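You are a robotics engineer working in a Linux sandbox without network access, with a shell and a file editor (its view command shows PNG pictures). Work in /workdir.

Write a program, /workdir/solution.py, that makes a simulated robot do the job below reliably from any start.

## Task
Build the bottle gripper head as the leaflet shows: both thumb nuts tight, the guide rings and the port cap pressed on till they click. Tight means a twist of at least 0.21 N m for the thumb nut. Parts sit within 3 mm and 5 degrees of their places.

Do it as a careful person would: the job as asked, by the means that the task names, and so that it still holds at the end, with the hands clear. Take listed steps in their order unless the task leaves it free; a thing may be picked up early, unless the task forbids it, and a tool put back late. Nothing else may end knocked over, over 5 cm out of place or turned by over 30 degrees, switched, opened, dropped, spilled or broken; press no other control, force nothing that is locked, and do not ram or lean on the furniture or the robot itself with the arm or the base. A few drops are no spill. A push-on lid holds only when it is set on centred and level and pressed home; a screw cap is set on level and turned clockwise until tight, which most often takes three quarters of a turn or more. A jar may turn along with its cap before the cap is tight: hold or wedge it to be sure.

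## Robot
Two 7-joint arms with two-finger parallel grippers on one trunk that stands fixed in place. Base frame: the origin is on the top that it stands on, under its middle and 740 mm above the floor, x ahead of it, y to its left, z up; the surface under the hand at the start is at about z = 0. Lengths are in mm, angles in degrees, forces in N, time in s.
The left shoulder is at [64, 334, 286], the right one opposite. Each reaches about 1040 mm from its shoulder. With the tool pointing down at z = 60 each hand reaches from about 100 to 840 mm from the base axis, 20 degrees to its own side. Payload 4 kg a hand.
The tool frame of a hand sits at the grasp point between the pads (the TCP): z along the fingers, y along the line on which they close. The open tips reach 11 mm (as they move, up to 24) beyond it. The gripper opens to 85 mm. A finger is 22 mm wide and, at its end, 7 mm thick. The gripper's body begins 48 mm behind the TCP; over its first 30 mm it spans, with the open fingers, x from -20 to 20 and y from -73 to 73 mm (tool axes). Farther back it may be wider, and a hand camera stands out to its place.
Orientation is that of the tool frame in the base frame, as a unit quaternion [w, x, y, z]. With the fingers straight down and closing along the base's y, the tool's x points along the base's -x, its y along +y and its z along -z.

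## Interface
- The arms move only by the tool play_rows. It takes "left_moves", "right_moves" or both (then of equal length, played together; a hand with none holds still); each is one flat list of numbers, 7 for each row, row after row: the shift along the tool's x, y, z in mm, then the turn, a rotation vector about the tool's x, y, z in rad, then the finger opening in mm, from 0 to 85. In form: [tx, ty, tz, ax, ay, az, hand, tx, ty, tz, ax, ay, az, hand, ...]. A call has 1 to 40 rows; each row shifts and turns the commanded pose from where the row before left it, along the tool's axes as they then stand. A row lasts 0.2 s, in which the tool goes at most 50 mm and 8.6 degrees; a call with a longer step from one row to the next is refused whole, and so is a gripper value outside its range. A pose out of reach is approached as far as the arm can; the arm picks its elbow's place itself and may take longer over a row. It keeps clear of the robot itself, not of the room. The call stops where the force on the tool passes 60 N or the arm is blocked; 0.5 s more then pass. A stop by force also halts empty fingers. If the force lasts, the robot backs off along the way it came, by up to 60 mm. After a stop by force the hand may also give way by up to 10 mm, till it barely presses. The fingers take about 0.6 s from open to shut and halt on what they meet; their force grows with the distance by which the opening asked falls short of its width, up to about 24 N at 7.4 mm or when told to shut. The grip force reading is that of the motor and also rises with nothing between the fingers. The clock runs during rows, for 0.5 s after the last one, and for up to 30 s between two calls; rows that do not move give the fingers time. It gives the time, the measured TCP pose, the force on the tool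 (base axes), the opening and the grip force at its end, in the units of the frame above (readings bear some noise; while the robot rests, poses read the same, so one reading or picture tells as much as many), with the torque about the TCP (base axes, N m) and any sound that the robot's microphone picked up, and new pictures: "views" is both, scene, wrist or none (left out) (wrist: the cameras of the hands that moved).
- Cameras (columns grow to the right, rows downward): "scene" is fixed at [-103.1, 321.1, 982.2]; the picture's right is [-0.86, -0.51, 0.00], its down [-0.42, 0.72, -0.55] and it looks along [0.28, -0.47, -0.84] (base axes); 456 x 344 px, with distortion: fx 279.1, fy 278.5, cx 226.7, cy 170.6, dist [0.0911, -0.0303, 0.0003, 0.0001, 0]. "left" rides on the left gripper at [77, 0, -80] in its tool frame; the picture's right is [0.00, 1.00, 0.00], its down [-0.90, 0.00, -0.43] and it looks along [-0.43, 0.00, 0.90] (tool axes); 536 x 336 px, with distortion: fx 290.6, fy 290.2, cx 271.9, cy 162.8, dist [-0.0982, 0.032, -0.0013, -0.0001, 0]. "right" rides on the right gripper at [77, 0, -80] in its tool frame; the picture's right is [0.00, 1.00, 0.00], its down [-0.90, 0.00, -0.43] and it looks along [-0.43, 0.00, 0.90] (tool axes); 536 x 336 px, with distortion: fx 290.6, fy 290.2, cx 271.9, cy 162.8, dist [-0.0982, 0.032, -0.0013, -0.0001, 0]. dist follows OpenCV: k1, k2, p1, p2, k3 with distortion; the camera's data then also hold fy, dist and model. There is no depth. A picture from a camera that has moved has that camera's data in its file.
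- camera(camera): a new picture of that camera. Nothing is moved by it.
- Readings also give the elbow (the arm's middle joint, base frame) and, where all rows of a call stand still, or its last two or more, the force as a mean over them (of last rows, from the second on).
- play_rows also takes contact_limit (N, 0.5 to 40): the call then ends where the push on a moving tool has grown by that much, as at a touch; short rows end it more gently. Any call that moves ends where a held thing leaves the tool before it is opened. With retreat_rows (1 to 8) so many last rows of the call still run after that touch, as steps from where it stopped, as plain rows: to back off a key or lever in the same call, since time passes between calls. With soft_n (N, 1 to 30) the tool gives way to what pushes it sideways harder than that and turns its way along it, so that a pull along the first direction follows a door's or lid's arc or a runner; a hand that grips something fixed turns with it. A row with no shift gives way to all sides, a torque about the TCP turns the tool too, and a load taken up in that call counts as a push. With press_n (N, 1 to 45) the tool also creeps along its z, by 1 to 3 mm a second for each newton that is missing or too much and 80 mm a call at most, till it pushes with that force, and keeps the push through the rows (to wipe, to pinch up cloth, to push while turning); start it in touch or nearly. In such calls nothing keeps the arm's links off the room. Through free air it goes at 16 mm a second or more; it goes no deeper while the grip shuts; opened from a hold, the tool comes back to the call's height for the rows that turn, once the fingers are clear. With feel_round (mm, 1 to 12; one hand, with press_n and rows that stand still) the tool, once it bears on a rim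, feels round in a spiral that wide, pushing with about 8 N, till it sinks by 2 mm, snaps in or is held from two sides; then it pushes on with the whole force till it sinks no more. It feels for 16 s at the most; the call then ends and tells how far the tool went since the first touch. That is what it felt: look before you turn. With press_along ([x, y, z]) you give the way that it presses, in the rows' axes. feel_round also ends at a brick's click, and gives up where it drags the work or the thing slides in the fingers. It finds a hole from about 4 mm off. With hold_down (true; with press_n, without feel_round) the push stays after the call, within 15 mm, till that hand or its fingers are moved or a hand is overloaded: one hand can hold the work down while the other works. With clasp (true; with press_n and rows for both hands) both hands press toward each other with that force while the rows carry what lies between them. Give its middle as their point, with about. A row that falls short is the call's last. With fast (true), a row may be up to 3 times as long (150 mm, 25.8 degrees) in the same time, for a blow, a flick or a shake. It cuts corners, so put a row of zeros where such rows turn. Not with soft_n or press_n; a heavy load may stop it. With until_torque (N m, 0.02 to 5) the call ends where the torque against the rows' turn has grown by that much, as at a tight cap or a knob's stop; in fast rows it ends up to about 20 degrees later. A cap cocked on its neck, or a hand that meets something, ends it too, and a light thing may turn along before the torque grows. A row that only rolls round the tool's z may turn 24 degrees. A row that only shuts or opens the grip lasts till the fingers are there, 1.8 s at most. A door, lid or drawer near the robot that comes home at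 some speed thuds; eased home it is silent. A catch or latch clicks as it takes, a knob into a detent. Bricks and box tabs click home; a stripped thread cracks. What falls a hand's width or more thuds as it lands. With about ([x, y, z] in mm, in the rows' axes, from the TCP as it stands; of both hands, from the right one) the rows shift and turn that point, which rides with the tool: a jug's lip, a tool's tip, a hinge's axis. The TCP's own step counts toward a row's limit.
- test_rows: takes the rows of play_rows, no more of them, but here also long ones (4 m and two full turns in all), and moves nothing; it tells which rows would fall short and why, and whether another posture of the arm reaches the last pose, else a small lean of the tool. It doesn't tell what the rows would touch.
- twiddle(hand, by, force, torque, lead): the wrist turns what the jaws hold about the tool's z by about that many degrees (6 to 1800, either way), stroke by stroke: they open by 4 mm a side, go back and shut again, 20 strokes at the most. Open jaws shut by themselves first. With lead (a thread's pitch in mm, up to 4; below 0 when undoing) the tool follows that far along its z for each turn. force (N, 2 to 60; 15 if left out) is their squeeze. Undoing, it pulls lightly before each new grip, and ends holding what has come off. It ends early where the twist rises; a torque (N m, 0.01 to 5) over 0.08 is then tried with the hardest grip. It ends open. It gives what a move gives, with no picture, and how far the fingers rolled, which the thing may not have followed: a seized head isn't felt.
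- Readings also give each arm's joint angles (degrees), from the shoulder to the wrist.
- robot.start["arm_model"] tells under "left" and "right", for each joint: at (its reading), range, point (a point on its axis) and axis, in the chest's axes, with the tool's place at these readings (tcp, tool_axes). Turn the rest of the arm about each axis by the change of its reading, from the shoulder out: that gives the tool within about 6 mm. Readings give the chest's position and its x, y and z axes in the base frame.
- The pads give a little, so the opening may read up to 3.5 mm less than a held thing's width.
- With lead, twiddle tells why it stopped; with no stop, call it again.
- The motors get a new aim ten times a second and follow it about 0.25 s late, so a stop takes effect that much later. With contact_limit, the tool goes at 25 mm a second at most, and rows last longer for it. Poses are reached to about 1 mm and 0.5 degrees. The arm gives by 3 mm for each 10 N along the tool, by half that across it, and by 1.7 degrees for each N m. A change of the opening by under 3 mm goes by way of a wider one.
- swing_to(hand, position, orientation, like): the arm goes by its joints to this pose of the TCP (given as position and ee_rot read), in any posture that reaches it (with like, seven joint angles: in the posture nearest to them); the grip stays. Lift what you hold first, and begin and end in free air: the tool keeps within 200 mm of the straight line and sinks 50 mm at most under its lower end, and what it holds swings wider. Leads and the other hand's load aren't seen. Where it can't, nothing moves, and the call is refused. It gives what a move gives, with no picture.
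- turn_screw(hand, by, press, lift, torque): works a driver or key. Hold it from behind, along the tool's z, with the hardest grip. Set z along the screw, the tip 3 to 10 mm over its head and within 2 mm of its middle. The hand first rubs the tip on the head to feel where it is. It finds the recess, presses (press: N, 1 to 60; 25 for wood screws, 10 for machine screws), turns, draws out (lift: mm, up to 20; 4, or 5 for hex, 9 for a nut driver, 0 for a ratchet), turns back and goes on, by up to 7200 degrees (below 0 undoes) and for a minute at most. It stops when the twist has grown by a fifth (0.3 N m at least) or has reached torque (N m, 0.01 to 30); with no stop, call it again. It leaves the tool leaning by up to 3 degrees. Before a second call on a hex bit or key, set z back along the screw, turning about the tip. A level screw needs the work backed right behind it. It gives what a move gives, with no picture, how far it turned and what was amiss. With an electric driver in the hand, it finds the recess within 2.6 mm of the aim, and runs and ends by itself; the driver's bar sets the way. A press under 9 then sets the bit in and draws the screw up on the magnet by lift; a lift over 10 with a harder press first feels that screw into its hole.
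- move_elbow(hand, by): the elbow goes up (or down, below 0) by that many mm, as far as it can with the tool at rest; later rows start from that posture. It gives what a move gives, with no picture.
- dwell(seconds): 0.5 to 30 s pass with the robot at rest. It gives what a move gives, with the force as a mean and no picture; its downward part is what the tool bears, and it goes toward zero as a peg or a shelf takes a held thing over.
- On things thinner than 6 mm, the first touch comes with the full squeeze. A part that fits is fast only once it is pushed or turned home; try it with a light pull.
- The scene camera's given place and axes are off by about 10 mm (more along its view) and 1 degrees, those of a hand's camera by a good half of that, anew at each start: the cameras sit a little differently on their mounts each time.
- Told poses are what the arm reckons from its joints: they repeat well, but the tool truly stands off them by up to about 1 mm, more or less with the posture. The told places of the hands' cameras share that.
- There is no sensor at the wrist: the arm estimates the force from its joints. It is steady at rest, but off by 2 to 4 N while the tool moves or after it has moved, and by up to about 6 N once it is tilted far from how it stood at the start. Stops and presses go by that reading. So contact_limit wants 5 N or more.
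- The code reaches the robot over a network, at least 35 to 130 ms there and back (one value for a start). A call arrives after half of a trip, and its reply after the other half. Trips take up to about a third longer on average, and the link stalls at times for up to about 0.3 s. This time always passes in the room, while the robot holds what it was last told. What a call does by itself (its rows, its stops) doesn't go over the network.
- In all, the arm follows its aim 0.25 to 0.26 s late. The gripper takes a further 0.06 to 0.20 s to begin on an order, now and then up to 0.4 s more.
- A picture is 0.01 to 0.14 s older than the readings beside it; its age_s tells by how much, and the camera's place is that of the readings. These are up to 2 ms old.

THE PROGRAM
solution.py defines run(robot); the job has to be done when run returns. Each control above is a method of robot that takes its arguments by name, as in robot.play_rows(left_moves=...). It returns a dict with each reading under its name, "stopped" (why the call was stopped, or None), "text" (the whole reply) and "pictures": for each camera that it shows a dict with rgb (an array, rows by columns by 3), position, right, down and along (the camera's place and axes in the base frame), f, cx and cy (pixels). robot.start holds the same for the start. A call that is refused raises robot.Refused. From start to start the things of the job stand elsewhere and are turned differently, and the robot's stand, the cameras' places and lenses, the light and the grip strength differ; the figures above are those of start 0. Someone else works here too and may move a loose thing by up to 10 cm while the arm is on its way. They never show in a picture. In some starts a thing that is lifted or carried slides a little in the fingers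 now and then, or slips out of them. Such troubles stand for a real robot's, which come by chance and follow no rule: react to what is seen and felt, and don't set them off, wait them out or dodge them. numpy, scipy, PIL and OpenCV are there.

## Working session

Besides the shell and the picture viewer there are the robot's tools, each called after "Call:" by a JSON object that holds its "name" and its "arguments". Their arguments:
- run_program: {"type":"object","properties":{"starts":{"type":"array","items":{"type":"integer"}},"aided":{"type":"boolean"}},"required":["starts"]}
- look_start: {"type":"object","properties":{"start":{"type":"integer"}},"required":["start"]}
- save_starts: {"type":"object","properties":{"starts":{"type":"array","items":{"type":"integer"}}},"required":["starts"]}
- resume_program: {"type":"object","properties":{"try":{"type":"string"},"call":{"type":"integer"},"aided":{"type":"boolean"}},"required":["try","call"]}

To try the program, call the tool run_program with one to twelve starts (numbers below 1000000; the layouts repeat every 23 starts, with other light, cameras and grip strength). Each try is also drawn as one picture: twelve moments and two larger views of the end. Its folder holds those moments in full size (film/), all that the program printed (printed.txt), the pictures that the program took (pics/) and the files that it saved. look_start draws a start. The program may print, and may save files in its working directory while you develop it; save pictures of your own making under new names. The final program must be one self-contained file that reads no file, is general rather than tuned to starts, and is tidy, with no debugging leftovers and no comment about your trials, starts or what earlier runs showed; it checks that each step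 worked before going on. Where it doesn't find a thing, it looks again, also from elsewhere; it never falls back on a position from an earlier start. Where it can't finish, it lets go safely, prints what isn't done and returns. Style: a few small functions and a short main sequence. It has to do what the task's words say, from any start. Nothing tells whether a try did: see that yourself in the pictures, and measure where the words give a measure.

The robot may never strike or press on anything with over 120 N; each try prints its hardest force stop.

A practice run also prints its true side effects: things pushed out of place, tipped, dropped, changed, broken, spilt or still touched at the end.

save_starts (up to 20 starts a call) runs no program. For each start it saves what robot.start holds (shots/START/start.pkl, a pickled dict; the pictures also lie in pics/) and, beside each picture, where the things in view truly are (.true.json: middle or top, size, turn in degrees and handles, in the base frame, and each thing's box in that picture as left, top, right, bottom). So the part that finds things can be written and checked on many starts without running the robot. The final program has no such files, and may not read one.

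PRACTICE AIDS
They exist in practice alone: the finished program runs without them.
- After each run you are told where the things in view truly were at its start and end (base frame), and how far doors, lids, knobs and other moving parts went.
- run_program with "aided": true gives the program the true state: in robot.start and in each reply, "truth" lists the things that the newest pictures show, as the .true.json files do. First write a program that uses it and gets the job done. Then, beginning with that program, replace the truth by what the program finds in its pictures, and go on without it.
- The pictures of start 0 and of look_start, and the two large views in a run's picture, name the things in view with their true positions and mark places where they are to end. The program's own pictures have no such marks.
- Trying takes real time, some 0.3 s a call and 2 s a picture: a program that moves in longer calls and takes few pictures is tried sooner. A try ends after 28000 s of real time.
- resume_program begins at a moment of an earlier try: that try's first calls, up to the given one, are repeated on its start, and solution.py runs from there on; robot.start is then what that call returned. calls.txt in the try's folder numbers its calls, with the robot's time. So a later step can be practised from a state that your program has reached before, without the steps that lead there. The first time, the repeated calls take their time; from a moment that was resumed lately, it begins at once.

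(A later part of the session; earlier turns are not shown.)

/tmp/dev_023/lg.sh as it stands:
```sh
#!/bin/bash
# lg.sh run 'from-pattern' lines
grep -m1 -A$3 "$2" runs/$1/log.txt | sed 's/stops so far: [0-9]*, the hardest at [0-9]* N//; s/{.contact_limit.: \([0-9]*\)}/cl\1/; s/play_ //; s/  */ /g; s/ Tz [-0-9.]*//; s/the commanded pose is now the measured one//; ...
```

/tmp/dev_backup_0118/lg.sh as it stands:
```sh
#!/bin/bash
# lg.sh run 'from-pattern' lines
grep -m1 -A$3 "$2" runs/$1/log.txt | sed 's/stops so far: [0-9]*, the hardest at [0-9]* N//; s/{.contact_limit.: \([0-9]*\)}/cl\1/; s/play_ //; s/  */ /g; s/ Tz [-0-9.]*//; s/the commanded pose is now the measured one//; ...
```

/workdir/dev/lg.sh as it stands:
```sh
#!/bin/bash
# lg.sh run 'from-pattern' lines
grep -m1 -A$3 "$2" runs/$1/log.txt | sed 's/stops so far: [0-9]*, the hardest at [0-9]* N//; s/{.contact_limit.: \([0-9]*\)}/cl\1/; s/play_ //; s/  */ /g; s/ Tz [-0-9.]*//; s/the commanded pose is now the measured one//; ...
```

Call:
{"name": "run_program", "arguments": {"starts": [66,70,71,72,73,74,75,76,77,78,79,80], "aided": true}}

```text
start 66: the program ran to its end; ended at 1060 s after 485 calls; force stops 0; side effects: none; picture: runs/035_start66/film.png
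truly, at the start (base frame, mm): buffer ring middle [175.0, 596.0, 4.0], turned 43.0 degrees; gripper bell middle [68.0, 466.0, 35.0], turned -126.0 degrees; rubber liner middle [167.0, -328.0, 26.0], turned -45.0 degrees; buffer ring middle [279.0, 264.0, 4.0], turned 63.0 degrees; gripper bell middle [170.0, 315.0, 35.0], turned -102.0 degrees; rubber liner middle [347.0, -77.0, 26.0], turned 111.0 degrees; buffer ring middle [414.0, 381.0, 4.0], turned -7.0 degrees; gripper bell middle [306.0, 448.0, 35.0], turned 105.0 degrees; rubber liner middle [250.0, -234.0, 26.0], turned 70.0 degrees; clamp plate middle [359.0, 135.0, 14.0], turned -89.0 degrees; guide ring middle [380.0, -206.0, 10.0], turned -116.0 degrees; guide ring middle [130.0, -97.0, 10.0], turned 57.0 degrees; guide ring middle [374.0, -462.0, 10.0], turned -127.0 degrees; thumb nut middle [47.0, -185.0, 14.0], turned 65.0 degrees; thumb nut middle [87.0, 41.0, 14.0], turned 148.0 degrees; port cap middle [315.0, -147.0, 12.0], turned -101.0 degrees
truly, at the end (base frame, mm): gripper bell middle [214.0, -33.0, 88.0], turned 96.0 degrees; rubber liner middle [215.0, -33.0, 97.0], turned -56.0 degrees; gripper bell middle [215.0, 132.0, 88.0], turned -72.0 degrees; rubber liner middle [215.0, 132.0, 97.0], turned 114.0 degrees; gripper bell middle [215.0, 50.0, 88.0], turned 85.0 degrees; rubber liner middle [215.0, 50.0, 97.0], turned 71.0 degrees; clamp plate middle [215.0, 49.0, 62.0], turned -90.0 degrees; guide ring middle [215.0, 50.0, 125.0], turned -116.0 degrees; guide ring middle [215.0, 132.0, 125.0], turned 46.0 degrees; guide ring middle [214.0, -33.0, 125.0], turned -16.0 degrees; thumb nut middle [215.0, -97.0, 79.0], turned -49.0 degrees; thumb nut middle [215.0, 197.0, 79.0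], turned 154.0 degrees; port cap middle [153.0, 50.0, 47.0], turned -121.0 degrees
Trouble: a thumb nut is no longer where it was seen.
sim 1060 s, real 1553 s, cpu 76 s, calls 485

start 70: the program ran to its end; ended at 950 s after 458 calls; force stops 0; side effects: none; picture: runs/035_start70/film.png
truly, at the start (base frame, mm): buffer ring middle [11.0, 143.0, 4.0], turned -76.0 degrees; gripper bell middle [175.0, 398.0, 35.0], turned -120.0 degrees; rubber liner middle [351.0, -102.0, 26.0], turned 60.0 degrees; buffer ring middle [168.0, 255.0, 4.0], turned 65.0 degrees; gripper bell middle [265.0, 418.0, 35.0], turned 95.0 degrees; rubber liner middle [456.0, -261.0, 26.0], turned 157.0 degrees; buffer ring middle [310.0, 569.0, 4.0], turned 140.0 degrees; rubber liner middle [213.0, -193.0, 26.0], turned -65.0 degrees; clamp plate middle [344.0, 159.0, 17.0], turned -89.0 degrees; guide ring middle [20.0, -157.0, 10.0], turned 68.0 degrees; guide ring middle [323.0, -181.0, 10.0], turned 71.0 degrees; guide ring middle [343.0, -439.0, 10.0], turned 4.0 degrees; thumb nut middle [93.0, -50.0, 14.0], turned -88.0 degrees; thumb nut middle [113.0, -131.0, 14.0], turned -74.0 degrees; port cap middle [410.0, -155.0, 12.0], turned 101.0 degrees; leaflet middle [526.0, 128.0, 133.0], turned -98.0 degrees
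truly, at the end (base frame, mm): gripper bell middle [215.0, -33.0, 88.0], turned 160.0 degrees; rubber liner middle [215.0, 133.0, 97.0], turned 61.0 degrees; gripper bell middle [215.0, 50.0, 88.0], turned 95.0 degrees; rubber liner middle [215.0, -33.0, 97.0], turned 157.0 degrees; gripper bell middle [215.0, 132.0, 88.0], turned 157.0 degrees; rubber liner middle [216.0, 50.0, 97.0], turned -64.0 degrees; clamp plate middle [215.0, 49.0, 62.0], turned -90.0 degrees; guide ring middle [215.0, 132.0, 125.0], turned 58.0 degrees; guide ring middle [215.0, 50.0, 125.0], turned 71.0 degrees; guide ring middle [215.0, -33.0, 125.0], turned 74.0 degrees; thumb nut middle [215.0, -97.0, 79.0], turned -144.0 degrees; thumb nut middle [215.0, 197.0, 79.0], turned -91.0 degrees; port cap middle [153.0, 50.0, 47.0], turned 91.0 degrees
sim 950 s, real 1477 s, cpu 59 s, calls 458

start 71: the program ran to its end; ended at 1165 s after 536 calls; force stops 0; side effects: none; picture: runs/035_start71/film.png
truly, at the start (base frame, mm): buffer ring middle [216.0, 30.0, 4.0], turned 50.0 degrees; gripper bell middle [42.0, -97.0, 35.0], turned -102.0 degrees; rubber liner middle [180.0, -772.0, 26.0], turned -39.0 degrees; buffer ring middle [122.0, 144.0, 4.0], turned -20.0 degrees; gripper bell middle [130.0, 53.0, 35.0], turned -70.0 degrees; rubber liner middle [197.0, -382.0, 26.0], turned -91.0 degrees; buffer ring middle [150.0, -104.0, 4.0], turned -27.0 degrees; gripper bell middle [389.0, 44.0, 35.0], turned 84.0 degrees; rubber liner middle [351.0, -672.0, 26.0], turned -35.0 degrees; clamp plate middle [350.0, -179.0, 11.0], turned -100.0 degrees; guide ring middle [136.0, -224.0, 10.0], turned 142.0 degrees; guide ring middle [119.0, -692.0, 10.0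], turned 170.0 degrees; thumb nut middle [381.0, -381.0, 14.0], turned -10.0 degrees; port cap middle [428.0, -512.0, 12.0], turned -141.0 degrees; leaflet middle [538.0, -212.0, 133.0], turned -88.0 degrees; safety goggles middle [580.0, -850.0, 37.0], turned -75.0 degrees
truly, at the end (base frame, mm): gripper bell middle [265.0, -383.0, 88.0], turned 179.0 degrees; rubber liner middle [264.0, -300.0, 97.0], turned 61.0 degrees; gripper bell middle [265.0, -218.0, 88.0], turned -71.0 degrees; rubber liner middle [265.0, -383.0, 97.0], turned -149.0 degrees; gripper bell middle [265.0, -300.0, 88.0], turned 83.0 degrees; rubber liner middle [264.0, -218.0, 97.0], turned -27.0 degrees; clamp plate middle [265.0, -301.0, 62.0], turned -90.0 degrees; guide ring middle [265.0, -383.0, 125.0], turned 142.0 degrees; guide ring middle [265.0, -218.0, 125.0], turned 96.0 degrees; guide ring middle [265.0, -300.0, 125.0], turned -101.0 degrees; thumb nut middle [265.0, -153.0, 79.0], turned 66.0 degrees; thumb nut middle [265.0, -447.0, 79.0], turned -135.0 degrees; port cap middle [110.0, 313.0, 12.0], turned -134.0 degrees
Trouble: something is in the way of setting a port cap down.
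Trouble: a move was refused (it found no way there; nothing moved).
Trouble: a move was refused (it found no way there; nothing moved).
Trouble: a move was refused (it found no way there; nothing moved).
Trouble: a move was refused (it found no way there; nothing moved).
Trouble: a move was refused (it found no way there; nothing moved).
Trouble: a move was refused (it found no way there; nothing moved).
Trouble: a move was refused (it found no way there; nothing moved).
Trouble: a move was refused (it found no way there; nothing moved).
Trouble: a move was refused (it found no way there; nothing moved).
Stopped: the step was tried in vain. Not done: port cap
sim 1165 s, real 1829 s, cpu 199 s, calls 526

start 72: the program ran to its end; ended at 971 s after 462 calls; force stops 0; side effects: none; picture: runs/035_start72/film.png
truly, at the start (base frame, mm): buffer ring middle [180.0, 265.0, 4.0], turned 107.0 degrees; gripper bell middle [172.0, -55.0, 35.0], turned -14.0 degrees; rubber liner middle [18.0, -476.0, 26.0], turned -127.0 degrees; buffer ring middle [179.0, 398.0, 4.0], turned 176.0 degrees; gripper bell middle [209.0, 157.0, 35.0], turned -178.0 degrees; rubber liner middle [378.0, -212.0, 26.0], turned -90.0 degrees; buffer ring middle [323.0, -39.0, 4.0], turned 70.0 degrees; gripper bell middle [64.0, 115.0, 35.0], turned 53.0 degrees; rubber liner middle [373.0, -494.0, 26.0], turned 148.0 degrees; clamp plate middle [404.0, 22.0, 17.0], turned -91.0 degrees; guide ring middle [217.0, -579.0, 10.0], turned -96.0 degrees; guide ring middle [257.0, -305.0, 10.0], turned -104.0 degrees; thumb nut middle [192.0, -419.0, 14.0], turned 143.0 degrees; thumb nut middle [304.0, -471.0, 14.0], turned -156.0 degrees; port cap middle [416.0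, -347.0, 12.0], turned 169.0 degrees; leaflet middle [555.0, -15.0, 133.0], turned -88.0 degrees
truly, at the end (base frame, mm): gripper bell middle [265.0, -182.0, 88.0], turned -25.0 degrees; rubber liner middle [265.0, -183.0, 97.0], turned -29.0 degrees; gripper bell middle [265.0, -100.0, 88.0], turned -178.0 degrees; rubber liner middle [264.0, -101.0, 97.0], turned -90.0 degrees; gripper bell middle [265.0, -17.0, 88.0], turned 53.0 degrees; rubber liner middle [265.0, -17.0, 97.0], turned -130.0 degrees; clamp plate middle [264.0, -100.0, 62.0], turned -90.0 degrees; guide ring middle [265.0, -182.0, 125.0], turned 131.0 degrees; guide ring middle [265.0, -100.0, 125.0], turned -66.0 degrees; guide ring middle [265.0, -17.0, 125.0], turned -104.0 degrees; thumb nut middle [265.0, -247.0, 79.0], turned 122.0 degrees; thumb nut middle [265.0, 47.0, 79.0], turned -85.0 degrees; port cap middle [203.0, -100.0, 47.0], turned -152.0 degrees
sim 971 s, real 1460 s, cpu 68 s, calls 462

start 73: the program ran to its end; ended at 1030 s after 497 calls; force stops 0; side effects: none; picture: runs/035_start73/film.png
truly, at the start (base frame, mm): buffer ring middle [329.0, 718.0, 4.0], turned -7.0 degrees; gripper bell middle [68.0, 530.0, 35.0], turned 123.0 degrees; rubber liner middle [311.0, -107.0, 26.0], turned 52.0 degrees; buffer ring middle [16.0, 621.0, 4.0], turned -129.0 degrees; gripper bell middle [390.0, 517.0, 35.0], turned -100.0 degrees; rubber liner middle [434.0, -14.0, 26.0], turned 48.0 degrees; buffer ring middle [210.0, 480.0, 4.0], turned 64.0 degrees; gripper bell middle [463.0, 621.0, 35.0], turned -25.0 degrees; rubber liner middle [365.0, -314.0, 26.0], turned 41.0 degrees; clamp plate middle [352.0, 285.0, 15.0], turned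 -102.0 degrees; guide ring middle [429.0, -205.0, 10.0], turned 178.0 degrees; guide ring middle [150.0, 83.0, 10.0], turned 134.0 degrees; guide ring middle [185.0, -307.0, 10.0], turned 118.0 degrees; thumb nut middle [372.0, 84.0, 14.0], turned 117.0 degrees; port cap middle [236.0, -99.0, 12.0], turned 87.0 degrees; dust mask middle [580.0, 720.0, 32.0], turned -96.0 degrees
truly, at the end (base frame, mm): gripper bell middle [265.0, 117.0, 88.0], turned 13.0 degrees; rubber liner middle [265.0, 282.0, 97.0], turned 51.0 degrees; gripper bell middle [265.0, 199.0, 88.0], turned -100.0 degrees; rubber liner middle [265.0, 200.0, 97.0], turned 78.0 degrees; gripper bell middle [265.0, 282.0, 88.0], turned -24.0 degrees; rubber liner middle [265.0, 117.0, 97.0], turned 43.0 degrees; clamp plate middle [265.0, 200.0, 62.0], turned 90.0 degrees; guide ring middle [265.0, 199.0, 125.0], turned 177.0 degrees; guide ring middle [265.0, 282.0, 125.0], turned 134.0 degrees; guide ring middle [265.0, 117.0, 125.0], turned 108.0 degrees; thumb nut middle [265.0, 347.0, 79.0], turned 133.0 degrees; thumb nut middle [265.0, 53.0, 79.0], turned -156.0 degrees; port cap middle [203.0, 200.0, 47.0], turned 86.0 degrees
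sim 1030 s, real 1541 s, cpu 60 s, calls 497

start 74: the program ran to its end; ended at 1050 s after 500 calls; force stops 0; side effects: none; picture: runs/035_start74/film.png
truly, at the start (base frame, mm): buffer ring middle [214.0, 464.0, 4.0], turned -81.0 degrees; gripper bell middle [-5.0, 426.0, 35.0], turned -56.0 degrees; rubber liner middle [323.0, -119.0, 26.0], turned 161.0 degrees; buffer ring middle [302.0, 603.0, 4.0], turned -7.0 degrees; gripper bell middle [380.0, 592.0, 35.0], turned -172.0 degrees; rubber liner middle [56.0, -193.0, 26.0], turned 42.0 degrees; buffer ring middle [188.0, 597.0, 4.0], turned 41.0 degrees; gripper bell middle [290.0, 769.0, 35.0], turned -156.0 degrees; rubber liner middle [216.0, -86.0, 26.0], turned -28.0 degrees; clamp plate middle [340.0, 380.0, 17.0], turned -90.0 degrees; guide ring middle [353.0, 99.0, 10.0], turned 8.0 degrees; guide ring middle [263.0, -238.0, 10.0], turned -170.0 degrees; guide ring middle [41.0, 183.0, 10.0], turned -49.0 degrees; thumb nut middle [297.0, 1.0, 14.0], turned 160.0 degrees; port cap middle [251.0, -151.0, 12.0], turned -16.0 degrees; leaflet middle [536.0, 328.0, 133.0], turned -90.0 degrees
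truly, at the end (base frame, mm): gripper bell middle [215.0, 167.0, 88.0], turned 157.0 degrees; rubber liner middle [214.0, 332.0, 97.0], turned -169.0 degrees; buffer ring middle [215.0, 332.0, 49.0], turned -33.0 degrees; gripper bell middle [215.0, 250.0, 88.0], turned 148.0 degrees; buffer ring middle [215.0, 250.0, 49.0], turned -79.0 degrees; gripper bell middle [215.0, 332.0, 88.0], turned 167.0 degrees; clamp plate middle [215.0, 251.0, 62.0], turned -90.0 degrees; guide ring middle [215.0, 250.0, 125.0], turned 8.0 degrees; guide ring middle [215.0, 167.0, 125.0], turned -157.0 degrees; guide ring middle [215.0, 332.0, 125.0], turned -159.0 degrees; thumb nut middle [215.0, 397.0, 79.0], turned 171.0 degrees; port cap middle [153.0, 250.0, 47.0], turned -124.0 degrees
Trouble: the fingers did not get a buffer ring.
sim 1050 s, real 1570 s, cpu 96 s, calls 500

start 75: the program ran to its end; ended at 943 s after 377 calls; force stops 0; side effects: none; picture: runs/035_start75/film.png
truly, at the start (base frame, mm): buffer ring middle [90.0, 171.0, 4.0], turned 27.0 degrees; gripper bell middle [270.0, -9.0, 35.0], turned 73.0 degrees; rubber liner middle [160.0, -427.0, 26.0], turned 118.0 degrees; buffer ring middle [374.0, 185.0, 4.0], turned 0.0 degrees; gripper bell middle [331.0, 100.0, 35.0], turned 112.0 degrees; rubber liner middle [274.0, -798.0, 26.0], turned 80.0 degrees; buffer ring middle [178.0, 21.0, 4.0], turned -85.0 degrees; gripper bell middle [221.0, 93.0, 35.0], turned -88.0 degrees; rubber liner middle [430.0, -623.0, 26.0], turned 41.0 degrees; clamp plate middle [418.0, -160.0, 16.0], turned -94.0 degrees; guide ring middle [193.0, -535.0, 10.0], turned -174.0 degrees; guide ring middle [40.0, -652.0, 10.0], turned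 57.0 degrees; guide ring middle [234.0, -682.0, 10.0], turned 177.0 degrees; thumb nut middle [230.0, -600.0, 14.0], turned 133.0 degrees; thumb nut middle [400.0, -493.0, 14.0], turned -19.0 degrees; port cap middle [320.0, -335.0, 12.0], turned 124.0 degrees
truly, at the end (base frame, mm): gripper bell middle [265.0, -218.0, 88.0], turned 88.0 degrees; rubber liner middle [160.0, -427.0, 26.0], turned 118.0 degrees; gripper bell middle [264.0, -300.0, 88.0], turned 111.0 degrees; rubber liner middle [274.0, -798.0, 26.0], turned 80.0 degrees; gripper bell middle [264.0, -383.0, 88.0], turned -129.0 degrees; rubber liner middle [430.0, -623.0, 26.0], turned 41.0 degrees; clamp plate middle [422.0, -160.0, 29.0], turned -91.0 degrees; guide ring middle [193.0, -535.0, 10.0], turned -174.0 degrees; guide ring middle [40.0, -652.0, 10.0], turned 57.0 degrees; guide ring middle [234.0, -682.0, 10.0], turned 177.0 degrees; thumb nut middle [230.0, -600.0, 14.0], turned 133.0 degrees; thumb nut middle [400.0, -493.0, 14.0], turned -19.0 degrees
Trouble: the fingers did not get a clamp plate.
Trouble: a clamp plate is no longer where it was seen.
Trouble: a clamp plate is no longer where it was seen.
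Trouble: a clamp plate is no longer where it was seen.
Trouble: a clamp plate is no longer where it was seen.
Trouble: a clamp plate is no longer where it was seen.
Trouble: a clamp plate is no longer where it was seen.
Trouble: a clamp plate cannot be gripped where it is.
Trouble: a clamp plate cannot be gripped where it is.
Trouble: a clamp plate cannot be gripped where it is.
Stopped: the step was tried in vain. Not done: clamp plate, thumb nut, thumb nut, rubber liner, rubber liner, rubber liner, guide ring, guide ring, guide ring, port cap
sim 943 s, real 1471 s, cpu 238 s, calls 377

start 76: the program ran to its end; ended at 973 s after 455 calls; force stops 0; side effects: none; picture: runs/035_start76/film.png
truly, at the start (base frame, mm): buffer ring middle [569.0, 132.0, 4.0], turned 122.0 degrees; gripper bell middle [294.0, 138.0, 35.0], turned -6.0 degrees; rubber liner middle [412.0, 150.0, 26.0], turned -58.0 degrees; buffer ring middle [722.0, 15.0, 4.0], turned 44.0 degrees; gripper bell middle [608.0, 274.0, 35.0], turned -87.0 degrees; rubber liner middle [222.0, 191.0, 26.0], turned 96.0 degrees; buffer ring middle [883.0, 22.0, 4.0], turned -140.0 degrees; gripper bell middle [757.0, 99.0, 35.0], turned 96.0 degrees; clamp plate middle [443.0, -102.0, 15.0], turned 179.0 degrees; guide ring middle [190.0, 83.0, 10.0], turned 13.0 degrees; guide ring middle [306.0, 268.0, 10.0], turned 18.0 degrees; guide ring middle [123.0, 255.0, 10.0], turned -180.0 degrees; thumb nut middle [406.0, -10.0, 14.0], turned -1.0 degrees; thumb nut middle [178.0, -135.0, 14.0], turned 123.0 degrees; port cap middle [97.0, -129.0, 12.0], turned 4.0 degrees; leaflet middle [468.0, -297.0, 133.0], turned 179.0 degrees
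truly, at the end (base frame, mm): gripper bell middle [400.0, 34.0, 88.0], turned -7.0 degrees; rubber liner middle [401.0, 34.0, 97.0], turned -58.0 degrees; gripper bell middle [483.0, 35.0, 88.0], turned -107.0 degrees; rubber liner middle [483.0, 35.0, 97.0], turned 97.0 degrees; gripper bell middle [318.0, 35.0, 88.0], turned 96.0 degrees; rubber liner middle [317.0, 35.0, 97.0], turned 179.0 degrees; clamp plate middle [401.0, 35.0, 62.0], turned 180.0 degrees; guide ring middle [483.0, 35.0, 125.0], turned 13.0 degrees; guide ring middle [400.0, 34.0, 125.0], turned 18.0 degrees; guide ring middle [318.0, 35.0, 125.0], turned -140.0 degrees; thumb nut middle [253.0, 35.0, 79.0], turned -43.0 degrees; thumb nut middle [547.0, 35.0, 79.0], turned 98.0 degrees; port cap middle [400.0, 97.0, 47.0], turned -56.0 degrees
sim 973 s, real 1454 s, cpu 82 s, calls 455

start 77: the program ran to its end; ended at 1173 s after 526 calls; force stops 0; side effects: none; picture: runs/035_start77/film.png
truly, at the start (base frame, mm): gripper bell middle [272.0, -273.0, 35.0], turned -72.0 degrees; rubber liner middle [594.0, 135.0, 26.0], turned -46.0 degrees; buffer ring middle [115.0, -62.0, 4.0], turned 66.0 degrees; gripper bell middle [-124.0, -169.0, 35.0], turned -144.0 degrees; rubber liner middle [872.0, 53.0, 26.0], turned -174.0 degrees; buffer ring middle [82.0, 42.0, 4.0], turned 13.0 degrees; rubber liner middle [662.0, 13.0, 26.0], turned -61.0 degrees; clamp plate middle [255.0, 85.0, 17.0], turned -9.0 degrees; guide ring middle [441.0, -284.0, 10.0], turned -144.0 degrees; guide ring middle [731.0, 110.0, 10.0], turned -82.0 degrees; guide ring middle [824.0, -24.0, 10.0], turned 115.0 degrees; thumb nut middle [678.0, -134.0, 14.0], turned 166.0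 degrees; thumb nut middle [381.0, -188.0, 14.0], turned 99.0 degrees; port cap middle [718.0, -42.0, 12.0], turned 165.0 degrees; leaflet middle [344.0, 290.0, 133.0], turned 0.0 degrees
truly, at the end (base frame, mm): gripper bell middle [317.0, -35.0, 88.0], turned -72.0 degrees; rubber liner middle [318.0, -34.0, 97.0], turned -47.0 degrees; gripper bell middle [399.0, -35.0, 88.0], turned -175.0 degrees; rubber liner middle [483.0, -35.0, 97.0], turned 168.0 degrees; gripper bell middle [482.0, -35.0, 88.0], turned -156.0 degrees; rubber liner middle [400.0, -34.0, 97.0], turned -60.0 degrees; clamp plate middle [400.0, -36.0, 62.0], turned 0.0 degrees; guide ring middle [317.0, -35.0, 125.0], turned -144.0 degrees; guide ring middle [399.0, -35.0, 125.0], turned -82.0 degrees; guide ring middle [482.0, -35.0, 125.0], turned 125.0 degrees; thumb nut middle [253.0, -35.0, 79.0], turned 146.0 degrees; thumb nut middle [547.0, -35.0, 79.0], turned 79.0 degrees; port cap middle [400.0, -97.0, 47.0], turned -141.0 degrees
Trouble: a gripper bell is no longer where it was seen.
Trouble: the fingers did not get a rubber liner.
sim 1173 s, real 1730 s, cpu 121 s, calls 526

start 78: the program ran to its end; ended at 1046 s after 500 calls; force stops 0; side effects: none; picture: runs/035_start78/film.png
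truly, at the start (base frame, mm): buffer ring middle [155.0, 134.0, 4.0], turned 0.0 degrees; gripper bell middle [355.0, 654.0, 35.0], turned -23.0 degrees; rubber liner middle [379.0, -50.0, 26.0], turned 30.0 degrees; buffer ring middle [196.0, 552.0, 4.0], turned -50.0 degrees; gripper bell middle [113.0, 686.0, 35.0], turned -3.0 degrees; rubber liner middle [304.0, -157.0, 26.0], turned -5.0 degrees; buffer ring middle [272.0, 475.0, 4.0], turned -115.0 degrees; gripper bell middle [167.0, 455.0, 35.0], turned 67.0 degrees; rubber liner middle [425.0, -256.0, 26.0], turned 43.0 degrees; clamp plate middle [374.0, 347.0, 17.0], turned -90.0 degrees; guide ring middle [200.0, 245.0, 10.0], turned 114.0 degrees; thumb nut middle [441.0, 58.0, 14.0], turned 151.0 degrees; thumb nut middle [269.0, -59.0, 14.0], turned -152.0 degrees; port cap middle [312.0, 192.0, 12.0], turned 160.0 degrees; leaflet middle [585.0, 189.0, 133.0], turned -92.0 degrees; dust mask middle [580.0, 720.0, 32.0], turned -96.0 degrees
truly, at the end (base frame, mm): gripper bell middle [265.0, 200.0, 88.0], turned -34.0 degrees; rubber liner middle [265.0, 283.0, 97.0], turned 28.0 degrees; gripper bell middle [266.0, 283.0, 88.0], turned -53.0 degrees; gripper bell middle [265.0, 117.0, 88.0], turned -23.0 degrees; rubber liner middle [265.0, 201.0, 97.0], turned 91.0 degrees; clamp plate middle [265.0, 200.0, 62.0], turned -90.0 degrees; guide ring middle [265.0, 117.0, 125.0], turned 116.0 degrees; guide ring middle [266.0, 283.0, 125.0], turned 75.0 degrees; guide ring middle [265.0, 200.0, 125.0], turned 36.0 degrees; thumb nut middle [265.0, 347.0, 79.0], turned -170.0 degrees
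sim 1046 s, real 1663 s, cpu 138 s, calls 500

start 79: the program ran to its end; ended at 969 s after 467 calls; force stops 0; side effects: none; picture: runs/035_start79/film.png
truly, at the start (base frame, mm): buffer ring middle [166.0, 329.0, 4.0], turned 172.0 degrees; gripper bell middle [138.0, 206.0, 35.0], turned 178.0 degrees; rubber liner middle [169.0, -393.0, 26.0], turned 94.0 degrees; buffer ring middle [129.0, 18.0, 4.0], turned -172.0 degrees; gripper bell middle [289.0, 143.0, 35.0], turned 94.0 degrees; rubber liner middle [190.0, -480.0, 26.0], turned -57.0 degrees; buffer ring middle [444.0, 267.0, 4.0], turned -3.0 degrees; gripper bell middle [321.0, 360.0, 35.0], turned -21.0 degrees; rubber liner middle [329.0, -296.0, 26.0], turned 87.0 degrees; clamp plate middle [390.0, 24.0, 17.0], turned -90.0 degrees; guide ring middle [318.0, -414.0, 10.0], turned 174.0 degrees; guide ring middle [232.0, -606.0, 10.0], turned 148.0 degrees; thumb nut middle [235.0, -303.0, 14.0], turned -65.0 degrees; thumb nut middle [201.0, -53.0, 14.0], turned -170.0 degrees; port cap middle [317.0, -47.0, 12.0], turned 114.0 degrees; leaflet middle [563.0, -190.0, 133.0], turned -83.0 degrees
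truly, at the end (base frame, mm): gripper bell middle [265.0, -183.0, 88.0], turned -156.0 degrees; rubber liner middle [265.0, -183.0, 97.0], turned 73.0 degrees; gripper bell middle [265.0, -101.0, 88.0], turned 94.0 degrees; rubber liner middle [265.0, -18.0, 97.0], turned 10.0 degrees; gripper bell middle [265.0, -18.0, 88.0], turned -22.0 degrees; rubber liner middle [265.0, -101.0, 97.0], turned 89.0 degrees; clamp plate middle [265.0, -100.0, 62.0], turned -90.0 degrees; guide ring middle [265.0, -101.0, 125.0], turned 110.0 degrees; guide ring middle [265.0, -183.0, 125.0], turned -146.0 degrees; thumb nut middle [265.0, 47.0, 79.0], turned -86.0 degrees; thumb nut middle [265.0, -247.0, 79.0], turned -147.0 degrees; port cap middle [203.0, -100.0, 47.0], turned -116.0 degrees
Trouble: the fingers did not get a guide ring.
sim 969 s, real 1478 s, cpu 80 s, calls 467

start 80: the program ran to its end; ended at 2055 s after 656 calls; force stops 0; side effects: none; picture: runs/035_start80/film.png
truly, at the start (base frame, mm): buffer ring middle [121.0, 186.0, 4.0], turned -5.0 degrees; rubber liner middle [132.0, 14.0, 26.0], turned -140.0 degrees; gripper bell middle [298.0, 414.0, 35.0], turned 19.0 degrees; rubber liner middle [322.0, -524.0, 26.0], turned 75.0 degrees; buffer ring middle [287.0, 327.0, 4.0], turned 148.0 degrees; gripper bell middle [156.0, 293.0, 35.0], turned -151.0 degrees; rubber liner middle [389.0, -421.0, 26.0], turned -34.0 degrees; clamp plate middle [308.0, 20.0, 12.0], turned -97.0 degrees; guide ring middle [320.0, -236.0, 10.0], turned -155.0 degrees; guide ring middle [67.0, -125.0, 10.0], turned 83.0 degrees; guide ring middle [145.0, -528.0, 10.0], turned 91.0 degrees; thumb nut middle [225.0, -336.0, 14.0],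 turned 141.0 degrees; thumb nut middle [404.0, -282.0, 14.0], turned 89.0 degrees; port cap middle [173.0, -302.0, 12.0], turned 149.0 degrees; leaflet middle [524.0, -15.0, 133.0], turned -88.0 degrees; safety goggles middle [530.0, -600.0, 37.0], turned -75.0 degrees
truly, at the end (base frame, mm): gripper bell middle [120.0, 482.0, 35.0], turned 180.0 degrees; rubber liner middle [132.0, 14.0, 26.0], turned -140.0 degrees; buffer ring middle [215.0, -133.0, 49.0], turned -88.0 degrees; gripper bell middle [215.0, -49.0, 88.0], turned -48.0 degrees; rubber liner middle [322.0, -524.0, 26.0], turned 75.0 degrees; buffer ring middle [215.0, 33.0, 49.0], turned 160.0 degrees; gripper bell middle [215.0, 32.0, 88.0], turned -82.0 degrees; rubber liner middle [389.0, -421.0, 26.0], turned -34.0 degrees; clamp plate middle [308.0, 20.0, 12.0], turned -97.0 degrees; guide ring middle [320.0, -236.0, 10.0], turned -155.0 degrees; guide ring middle [67.0, -125.0, 10.0], turned 83.0 degrees; guide ring middle [145.0, -528.0, 10.0], turned 91.0 degrees; thumb nut middle [225.0, -336.0, 14.0], turned 141.0 degrees; thumb nut middle [404.0, -282.0, 14.0], turned 89.0 degrees; port cap middle [173.0, -302.0, 12.0], turned 149.0 degrees
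Trouble: a gripper bell is no longer where it was seen.
Trouble: a gripper bell is no longer where it was seen.
Trouble: a gripper bell did not go on.
Trouble: a gripper bell is no longer where it was seen.
Trouble: a gripper bell is no longer where it was seen.
Trouble: a rubber liner cannot be gripped where it is.
Trouble: the right arm has no free way.
Trouble: a gripper bell is not the way up that it seemed.
Trouble: the right arm fell short of its way.
Trouble: a gripper bell is no longer where it was seen.
Trouble: a gripper bell is no longer where it was seen.
Trouble: a gripper bell is no longer where it was seen.
Trouble: a gripper bell is no longer where it was seen.
Trouble: a gripper bell is no longer where it was seen.
Trouble: a gripper bell is no longer where it was seen.
Stopped: the step was tried in vain. Not done: gripper bell, clamp plate, thumb nut, thumb nut, rubber liner, rubber liner, rubber liner, guide ring, guide ring, guide ring, port cap
sim 2055 s, real 3016 s, cpu 669 s, calls 655
```

```bash
cd /workdir; dev/lg.sh 035_start71 "MOUNT (port" 48 260; echo; dev/lg.sh 035_start75 "MOUNT (clamp" 45 200 | grep -v "presence\|SHOWS\|shows ->"
```

```text
1004.9 MOUNT (port cap, [ 0 -62 34])
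1004.9 plan -> (<port cap [ 428.1 -512. 0. ]>, right, <port cap [ 0. 0. 34.8] [180. 0. 180.]>, <port cap [ 400. -280. 0.]>) cpu 44.5
1004.9 PICK (<port cap [ 428.1 -512. 0. ]>, right, <port cap [ 0. 0. 34.8] [180. 0. 180.]>)
1043.5 #462 l 40 [139. 701.1 388.3] [-102.8 -0. 0.3] w 63.5 F [-0.8 -0.3 -0.1] j3 27 f0 
1044.8 #463 l 3 [ 60.5 689.8 400.3] [-89.7 -0. -0.2] w 63.5 F [-0.4 0.4 -0.4] j3 33 f0 
1047.1 #464 r 3 [ 60. -691.4 400.5] [90. 0.2 0.4] w 32.3 F [ 0.8 -1.1 0.6] j3 81 f0 
1050.6 #465 r 14 [ 428.3 -511.1 105.1] [100. 0.1 -0.1] w 32.3 F [ 0.3 -2.4 0.2] j3 121 f0 
1050.6 picture v064 #466 pick
1050.6 fit in confirm <port cap [ 428.1 -512. 0. ]> moved [-0. -1.1 0. ] share 0.71
1052.7 #467 r 1 {'contact_limit': 10.0} [ 427.9 -513.6 69.6] [100. 0.1 -0.1] w 32.3 F [ 1.2 -2. 1.7] j3 125 f0 
1054.6 #468 r 1 {'contact_limit': 8.0} [ 428.2 -513.5 34.3] [100. -0. 0.4] w 32.3 F [ 0.4 -2.3 0.9] j3 130 f0 
1056.2 #469 r 3 [ 428.4 -513.4 35.6] [100. -0. 0.4] w 21.7 F [ 0.8 -2.4 0.5] j3 130 f33 
1057.3 #470 r 3 [ 427.8 -513.4 105.2] [99.9 -0. -0.3] w 21.7 F [-0.1 -1.9 -1.2] j3 121 f34 
1057.3 SET_DOWN (right, (<port cap [ 400. -280. 0.]>))
1060.2 #471 r 10 [ 399.3 -279.5 104.7] [140.3 0. 0.3] w 21.7 F [-0.1 -0.9 1.2] j3 114 f34 
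1063.4 #472 r 2 cl10 [ 400.3 -280.3 49.1] [140.1 -0.2 0.5] w 21.7 F [ 0.4 -2.9 1.2] j3 124 f34 STOP 
1064.4 #473 r 4 cl6 [ 400.6 -280.6 48.7] [139.6 -0.3 0.6] w 21.7 F [ 0. -2.7 -0.1] j3 124 f34 STOP 
1065.5 #474 r 3 [ 400. -280.1 106.7] [140.1 0.2 0.4] w 21.7 F [ 0.1 -2.5 0. ] j3 114 f34 
1065.5 TROUBLE in set_down something is in the way of setting a port cap down
1065.5 SET_DOWN (right, (<port cap [ 400. -360. 0.]>, <port cap [ 400. -240. 0.]>, <port cap [280. -40. 0.]>, <port cap [ 160. -120. 0.]>, <port cap [ 160. -240. 0.]>))
1067.6 #475 r 6 [ 400.6 -360.5 104.5] [130.1 -0.2 0.5] w 21.7 F [ 1.4 -2.7 0.4] j3 115 f34 
1070.6 #476 r 2 cl10 [ 400.3 -359.8 43.9] [130.1 -0.1 0.5] w 21.7 F [ 0.5 -1.5 -0.1] j3 126 f34 
1072.1 #477 r 3 cl6 [ 401. -359.5 36.1] [129.9 0.1 0.4] w 21.7 F [ 0.5 -2.4 1.4] j3 127 f34 STOP 
1073.5 #478 r 3 [ 401. -359.5 36.1] [129.9 0.1 0.4] w 31.5 F [ 0.9 -2.4 1.4] j3 127 f0 
1074.6 #479 r 3 [ 401. -360.2 106.9] [129.9 0. 0.3] w 31.5 F [ 0.8 -2.8 0.8] j3 114 f0 
1074.6 SHOWS (port cap, [ 0 -62 34])
1074.6 picture v065 #480 shows
1074.6 presence 0.00
1079.1 #481 r 19 [ 222.6 -201.1 269.7] [-99.9 20.2 -0.1] w 31.5 F [ 1.4 -0.8 0.1] j3 73 f0 
1080.8 #482 r 3 [ 222.2 -201. 269.6] [-99.8 19.9 -0.3] w 85.1 F [ 2.1 -1.7 0.3] j3 73 f0 
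1080.8 picture v066 #483 shows
1080.8 presence 0.40
1084.3 #484 r 13 [ 242.7 -314.2 288.7] [159.8 5. -0.2] w 85.1 F [ 1.1 -1.2 1.3] j3 50 f0 
1084.3 picture v067 #485 shows
1084.3 presence 0.40
1084.3 shows -> False cpu 0.2
1084.3 plan -> (<port cap [ 400. -360. 0.]>, right, <port cap [ 4.9 0. 35.6] [180. -7. 180.]>, <port cap [280. -40. 0.]>) cpu 55.5
1084.3 PICK (<port cap [ 400. -360. 0.]>, right, <port cap [ 4.9 0. 35.6] [180. -7. 180.]>)
1116.1 #486 r 3 [ 242.7 -314.1 288.7] [159.9 4.9 0. ] w 32.3 F [-0.4 -1.1 0.8] j3 50 f0 
1118.9 #487 r 11 [ 400.2 -359.5 106.1] [-130.1 7. 0.1] w 32.3 F [ 2.2 -1.1 0.3] j3 85 f0 
1118.9 picture v068 #488 pick
1118.9 fit in confirm <port cap [ 400. -360. 0.]> moved [ 1.7 -0.3 0. ] share 0.93
1121.0 #489 r 1 {'contact_limit': 12.0} [ 400.7 -361.6 71.5] [-130.1 6.7 -0.2] w 32.3 F [ 0. -0.3 2. ] j3 89 f0 
1123.0 #490 r 1 {'contact_limit': 10.0} [ 401.6 -360.2 35.6] [-130. 7. 0.3] w 32.3 F [ 1.5 -0.3 1.2] j3 94 f0 
1124.6 #491 r 3 [ 401.4 -360.3 35.5] [-130. 7. 0.3] w 22.0 F [ 1.9 -0.5 1.4] j3 94 f34 
1125.7 #492 r 3 [ 401.9 -360.8 106.5] [-130. 7. -0.1] w 22.0 F [ 0.4 -0.4 -0.8] j3 86 f34 
1125.7 SET_DOWN (right, (<port cap [280. -40. 0.]>))
1128.4 #493 r 13 [310.8 -72.3 189. ] [-121.3 7.1 -0. ] w 21.7 F [ 0.9 -3.5 0.1] j3 93 f34 right hand out of reach, approached as far as the arm can: row 10 (row 10: joint 1 at its end (1 is at the shoulder); short by 4.0 mm and 0.0 degrees)
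1129.2 #494 r 3 [310.4 -72. 188.1] [-121.3 7.1 -0. ] w 21.7 F [ 0.9 -3.1 0.6] j3 93 f34 right hand out of reach, approached as far as the arm can: row 1 (row 1: joint 1 at its end (1 is at the shoulder); short by 31.0 mm and 0.0 degrees)

 275.5 MOUNT (clamp plate, [ 0. 0. 59.5])
 275.5 plan -> (<clamp plate [ 418.3 -158.4 10.3] [86.4 1. 14.7]>, right, <clamp plate [ 0. 0. 10.7] [180. 0. 180.]>, <clamp plate [360. 80. 0.] [45. 0. 0.]>) cpu 5.7
 275.5 PICK (<clamp plate [ 418.3 -158.4 10.3] [86.4 1. 14.7]>, right, <clamp plate [ 0. 0. 10.7] [180. 0. 180.]>)
 285.4 #138 r 17 [ 419.1 -159.2 91.2] [-93.7 1. -0.3] w 55.2 F [ 0.4 -1.2 1. ] j3 -36 f0 
 286.8 #139 r 3 [ 419.3 -159.2 91. ] [-93.8 1.1 -0.2] w 68.0 F [-0.2 -0.9 0.5] j3 -36 f0 
 286.8 picture v035 #140 pick
 286.8 fit in confirm <clamp plate [ 418.3 -158.4 10.3] [86.4 1. 14.7]> moved [-1.4 1. 0.1] [ 0.3 0.1 -0.2] share 0.70
 289.1 #141 r 1 {'contact_limit': 10.0} [ 417.4 -159.4 57.1] [-93.8 1.1 -0.2] w 68.0 F [ 0.4 -1. 1.4] j3 -32 f0 
 291.2 #142 r 1 {'contact_limit': 8.0} [ 417.2 -159.7 19.7] [-93.8 1.1 0. ] w 68.0 F [ 0.5 -0.4 1. ] j3 -28 f0 
 292.9 #143 r 3 [ 420.1 -159.3 24.7] [-93.1 0.9 0.9] w 6.7 F [ 3.8 -1.2 1.9] j3 -28 f22 STOP stopped in row 3 (right hand): the held thing left the tool; 
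 295.5 #144 r 3 [ 421.2 -159.4 24.6] [-92.1 0.9 0.9] w 68.0 F [ 0.4 -0.5 1.7] j3 -28 f0 
 296.7 #145 r 3 [ 414. -158.5 90.7] [-95.1 1.1 -0.2] w 68.0 F [ 1.4 -0.9 0.3] j3 -35 f0 
 296.7 TROUBLE in pick the fingers did not get a clamp plate
 296.7 picture v036 #146 shows
 300.3 #147 r 14 [ 308.1 -299.2 297.2] [179.8 4.9 0.2] w 68.0 F [ 0.1 -1.1 1.3] j3 -25 f0 
 301.9 #148 r 3 [ 308.3 -299.1 297. ] [179.9 5. 0.2] w 84.8 F [ 0.2 -1. 0.6] j3 -25 f0 
 301.9 picture v037 #149 shows
 305.0 #150 r 6 [ 342.1 -236. 277.9] [-140.3 19.8 0.2] w 84.8 F [-0.3 1.1 0.8] j3 -38 f0 
 305.0 picture v038 #151 shows
 305.0 SEARCH (clamp plate, ([ 417.3 -159.8 10.9], [ 417.3 -159.8 10.9]))
 308.5 #152 r 11 [366.2 -72.3 211.4] [-59.7 19.7 -0.4] w 84.8 F [ 1. -0.4 2.5] j3 -53 f0 
 308.5 picture v039 #153 search
 312.6 #154 r 13 [ 456.8 -145. 230.2] [-159.9 5.3 0.1] w 84.8 F [0.5 0.5 0.8] j3 -32 f0 
 312.6 picture v040 #155 search
 321.0 #156 r 19 [ 323.4 -125. 211.8] [-20.3 20.2 0.1] w 84.8 F [ 0.7 -0.2 0.1] j3 -69 f0 
 321.0 picture v041 #157 search
 324.9 #158 r 16 [ 450.6 -132.4 230. ] [-140. 5.1 -0.1] w 84.8 F [0.9 0. 0.5] j3 -36 f0 
 324.9 picture v042 #159 search
 324.9 search -> False cpu 7.1
 324.9 FIND (clamp plate)
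 324.9 SEARCH (clamp plate, ([ 417.3 -159.8 10.9]))
 331.4 #160 r 13 [339.7 -94.8 212.3] [-39.7 20.1 -0.1] w 84.8 F [1.6 0.5 2.2] j3 -59 f0 
 331.4 picture v043 #161 search
 331.4 search -> True cpu 2.1
 331.4 plan -> (<clamp plate [ 434.6 -161.4 7.8] [87.6 0.8 10.8]>, right, <clamp plate [ 0. 0. 13.2] [180. 0. 180.]>, <clamp plate [360. 80. 0.] [45. 0. 0.]>) cpu 4.6
 331.4 PICK (<clamp plate [ 434.6 -161.4 7.8] [87.6 0.8 10.8]>, right, <clamp plate [ 0. 0. 13.2] [180. 0. 180.]>)
 339.8 #162 r 3 [339.8 -95. 212.3] [-39.9 20. 0. ] w 68.0 F [2. 0.9 1.6] j3 -59 f0 
 342.6 #163 r 11 [ 434.2 -161.4 90.3] [-92.8 0.7 -0.1] w 68.0 F [ 0.7 -0.4 1.7] j3 -43 f0 
 342.6 picture v044 #164 pick
 342.6 fit in confirm <clamp plate [ 434.6 -161.4 7.8] [87.6 0.8 10.8]> moved [-0.8 0.7 0. ] [-0.1 -0. 0.1] share 0.10
 342.6 TROUBLE in confirm a clamp plate is no longer where it was seen
```

```bash
cd /workdir; grep -n "TROUBLE in [a-z_]* \|MOUNT\|plan ->\|search ->\|FIND\|SEARCH\|fit in confirm\|pick$" runs/035_start80/log.txt | grep -v "TROUBLE in \(pick\|route\) a gripper bell is no" | sed -n '/MOUNT (gripper/,$p' | cut -c1-215 | sed 's/  */ /g' | head -90
```

```text
117: 166.4 MOUNT (gripper bell, [ 0 0 53])
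118: 166.4 plan -> (<gripper bell [299.6 407.4 0. ] [0. 0. 0.]>, left, <gripper bell [ 8.8 0. 65.1] [180. -7. 180.]>, None) cpu 0.6
123: 177.6 picture v026 #89 pick
124: 177.6 fit in confirm <gripper bell [299.6 407.4 0. ] [0. 0. 0.]> moved [0.4 1. 0. ] [0. 0. 0.] share 0.15
125: 177.6 TROUBLE in confirm a gripper bell is no longer where it was seen
138: 188.1 SEARCH (gripper bell, ([299.6 407.4 0. ], [299.6 407.4 0. ]))
147: 204.3 search -> True cpu 13.5
148: 204.3 plan -> (<gripper bell [304.9 421.8 0. ] [0. 0. 0.]>, left, <gripper bell [ 8.8 0. 65.1] [180. -7. 180.]>, None) cpu 0.7
152: 216.3 picture v034 #106 pick
153: 216.3 fit in confirm <gripper bell [304.9 421.8 0. ] [0. 0. 0.]> moved [ 0.5 -0.1 0. ] [0. 0. 0.] share 0.05
154: 216.3 TROUBLE in confirm a gripper bell is no longer where it was seen
167: 227.6 SEARCH (gripper bell, ([304.9 421.8 0. ], [304.9 421.8 0. ]))
172: 233.0 search -> True cpu 8.1
173: 233.0 plan -> (<gripper bell [309.2 411.5 0. ] [0. 0. 0.]>, left, <gripper bell [15.7 0. 64.6] [180. -14. 180.]>, None) cpu 10.4
177: 254.9 picture v040 #119 pick
178: 254.9 fit in confirm <gripper bell [309.2 411.5 0. ] [0. 0. 0.]> moved [-0.3 -2.3 0. ] [0. 0. 0.] share 0.31
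195: 288.9 TROUBLE in insert a gripper bell did not go on
213: 305.6 plan -> (<gripper bell [ 360. -160. 0.] [0. 0. 0.]>, left, <gripper bell [-8.8 0. 65.1] [180. 7. 180.]>, None) cpu 17.8
217: 327.2 picture v045 #146 pick
218: 327.2 fit in confirm <gripper bell [ 360. -160. 0.] [0. 0. 0.]> moved [-1. 0. 0.] [0. 0. 0.] share 0.25
219: 327.2 TROUBLE in confirm a gripper bell is no longer where it was seen
232: 336.1 SEARCH (gripper bell, ([ 360. -160. 0.], [ 360. -160. 0.]))
237: 343.8 search -> True cpu 3.9
238: 343.8 plan -> (<gripper bell [ 346.3 -157.8 0. ] [0. 0. 0.]>, left, <gripper bell [-8.8 0. 65.1] [180. 7. 180.]>, None) cpu 16.6
242: 369.4 picture v051 #159 pick
243: 369.4 fit in confirm <gripper bell [ 346.3 -157.8 0. ] [0. 0. 0.]> moved [ 1.6 -2.6 0. ] [0. 0. 0.] share 0.36
265: 391.4 MOUNT (gripper bell, [-82.5 0. 53. ])
266: 391.4 plan -> (<gripper bell [120.4 479.5 0. ] [0. 0. 0.]>, left, <gripper bell [21.9 0. 63.4] [180. -22. 180.]>, None) cpu 0.4
270: 398.6 picture v054 #177 pick
271: 398.6 fit in confirm <gripper bell [120.4 479.5 0. ] [0. 0. 0.]> moved [ 0.6 -1.2 0. ] [0. 0. 0.] share 0.14
272: 398.6 TROUBLE in confirm a gripper bell is no longer where it was seen
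285: 410.3 SEARCH (gripper bell, ([120.4 479.5 0. ], [120.4 479.5 0. ]))
294: 427.7 search -> False cpu 13.0
295: 427.7 plan -> (<gripper bell [156.3 290.4 0. ] [0. 0. 0.]>, right, <gripper bell [21.9 0. 63.4] [180. -22. 180.]>, None) cpu 3.5
300: 449.7 picture v062 #195 pick
301: 449.7 fit in confirm <gripper bell [156.3 290.4 0. ] [0. 0. 0.]> moved [2. 1.4 0. ] [0. 0. 0.] share 0.41
321: 467.5 MOUNT (gripper bell, [82.5 0. 53. ])
322: 467.5 FIND (gripper bell)
323: 467.5 SEARCH (gripper bell, ([120.4 479.5 0. ], [ 360. -160. 0.], [-202.2 -50.1 0. ]))
331: 488.1 search -> True cpu 7.8
332: 488.1 TROUBLE in plan a rubber liner cannot be gripped where it is
333: 488.1 TROUBLE in plan a rubber liner cannot be gripped where it is
344: 509.8 SEARCH (rubber liner, ([ 388.3 -422.6 0. ], [ 388.3 -422.6 0. ]))
353: 534.0 search -> False cpu 8.1
354: 534.0 FIND (gripper bell)
355: 534.0 SEARCH (gripper bell, ([ 388.3 -422.6 0. ], [120.4 479.5 0. ], [-198.8 -51.1 0. ]))
369: 580.2 search -> False cpu 10.0
370: 580.2 SEARCH (gripper bell, ([150 0 0], [400 0 0], [ 150 -250 0], [ 400 -250 0], [150 250 0], [-100 0 0], [400 250 0], [-100 -250 0]))
405: 711.4 TROUBLE in route the left arm has no free way
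505:1062.8 search -> True cpu 157.6
506:1062.8 plan -> (<gripper bell [131.5 490.8 27.9] [ 60. 86. 163.5]>, right, <gripper bell [-46.2 0. 34. ] [180. 70. 180.]>, <gripper bell [360. 400. 0.] [0. 0. 0.]>) cpu 11.8
510:1081.3 TROUBLE in route the right arm has no free way
511:1081.3 TROUBLE in pick the right arm has no free way
523:1095.4 plan -> (<gripper bell [131.5 490.8 27.9] [ 60. 86. 163.5]>, right, <gripper bell [-46.2 0. 34. ] [180. 70. 180.]>, <gripper bell [360. 400. 0.] [0. 0. 0.]>) cpu 12.2
527:1118.8 picture v128 #385 pick
528:1118.8 TROUBLE in confirm a gripper bell is not the way up that it seemed
541:1138.5 plan -> (<gripper bell [120.9 480. 0. ] [0. 0. 0.]>, left, <gripper bell [21.9 0. 63.4] [180. -22. 180.]>, None) cpu 3.0
547:1154.4 TROUBLE in pick the right arm fell short of its way
558:1162.7 plan -> (<gripper bell [120.9 480. 0. ] [0. 0. 0.]>, left, <gripper bell [21.9 0. 63.4] [180. -22. 180.]>, None) cpu 3.2
563:1175.9 picture v135 #404 pick
564:1175.9 fit in confirm <gripper bell [120.9 480. 0. ] [0. 0. 0.]> moved [ 1.6 -1.7 0. ] [0. 0. 0.] share 0.16
565:1175.9 TROUBLE in confirm a gripper bell is no longer where it was seen
578:1186.9 SEARCH (gripper bell, ([120.9 480. 0. ], [120.9 480. 0. ]))
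583:1196.6 search -> True cpu 4.2
584:1196.6 plan -> (<gripper bell [132.7 480.5 0. ] [0. 0. 0.]>, left, <gripper bell [24.2 0. 62.4] [180. -22. 180.]>, None) cpu 3.2
588:1207.9 picture v141 #417 pick
589:1207.9 fit in confirm <gripper bell [132.7 480.5 0. ] [0. 0. 0.]> moved [-1.2 0.7 0. ] [0. 0. 0.] share 0.14
590:1207.9 TROUBLE in confirm a gripper bell is no longer where it was seen
603:1222.8 SEARCH (gripper bell, ([132.7 480.5 0. ], [132.7 480.5 0. ]))
612:1242.5 search -> False cpu 8.4
613:1242.5 FIND (gripper bell)
614:1242.5 SEARCH (gripper bell, ([132.7 480.5 0. ], [120.9 480. 0. ]))
619:1255.7 search -> False cpu 6.6
620:1255.7 SEARCH (gripper bell, ([150 0 0], [400 0 0], [ 150 -250 0], [ 400 -250 0], [150 250 0], [-100 0 0], [400 250 0], [-100 -250 0]))
662:1411.4 search -> True cpu 50.3
663:1411.4 plan -> (<gripper bell [143.7 409.5 27.5] [108. 86. 178.9]>, left, <gripper bell [35.2 0. 50.6] [180. -45. 180.]>, <gripper bell [360. 280. 0.] [0. 0. 0.]>) cpu 18.2
667:1441.3 picture v166 #478 pick
668:1441.3 fit in confirm <gripper bell [143.7 409.5 27.5] [108. 86. 178.9]> moved [ 0. 0.8 -0. ] [-3.7 -0. -0. ] share 0.11
669:1441.3 TROUBLE in confirm a gripper bell is no longer where it was seen
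682:1459.1 SEARCH (gripper bell, ([143.7 409.5 27.5], [143.7 409.5 27.5]))
688:1470.2 search -> True cpu 4.7
689:1470.2 plan -> (<gripper bell [127.3 477.9 0. ] [0. 0. 0.]>, left, <gripper bell [ 3.5 0. 67.6] [180. -14. 180.]>, None) cpu 14.4
693:1495.4 picture v172 #492 pick
694:1495.4 fit in confirm <gripper bell [127.3 477.9 0. ] [0. 0. 0.]> moved [-0.7 0.6 0. ] [0. 0. 0.] share 0.17
695:1495.4 TROUBLE in confirm a gripper bell is no longer where it was seen
708:1505.6 SEARCH (gripper bell, ([127.3 477.9 0. ], [127.3 477.9 0. ]))
717:1525.6 search -> False cpu 10.0
718:1525.6 FIND (gripper bell)
719:1525.6 SEARCH (gripper bell, ([127.3 477.9 0. ], [143.7 409.5 27.5]))
724:1544.4 search -> False cpu 8.3
```

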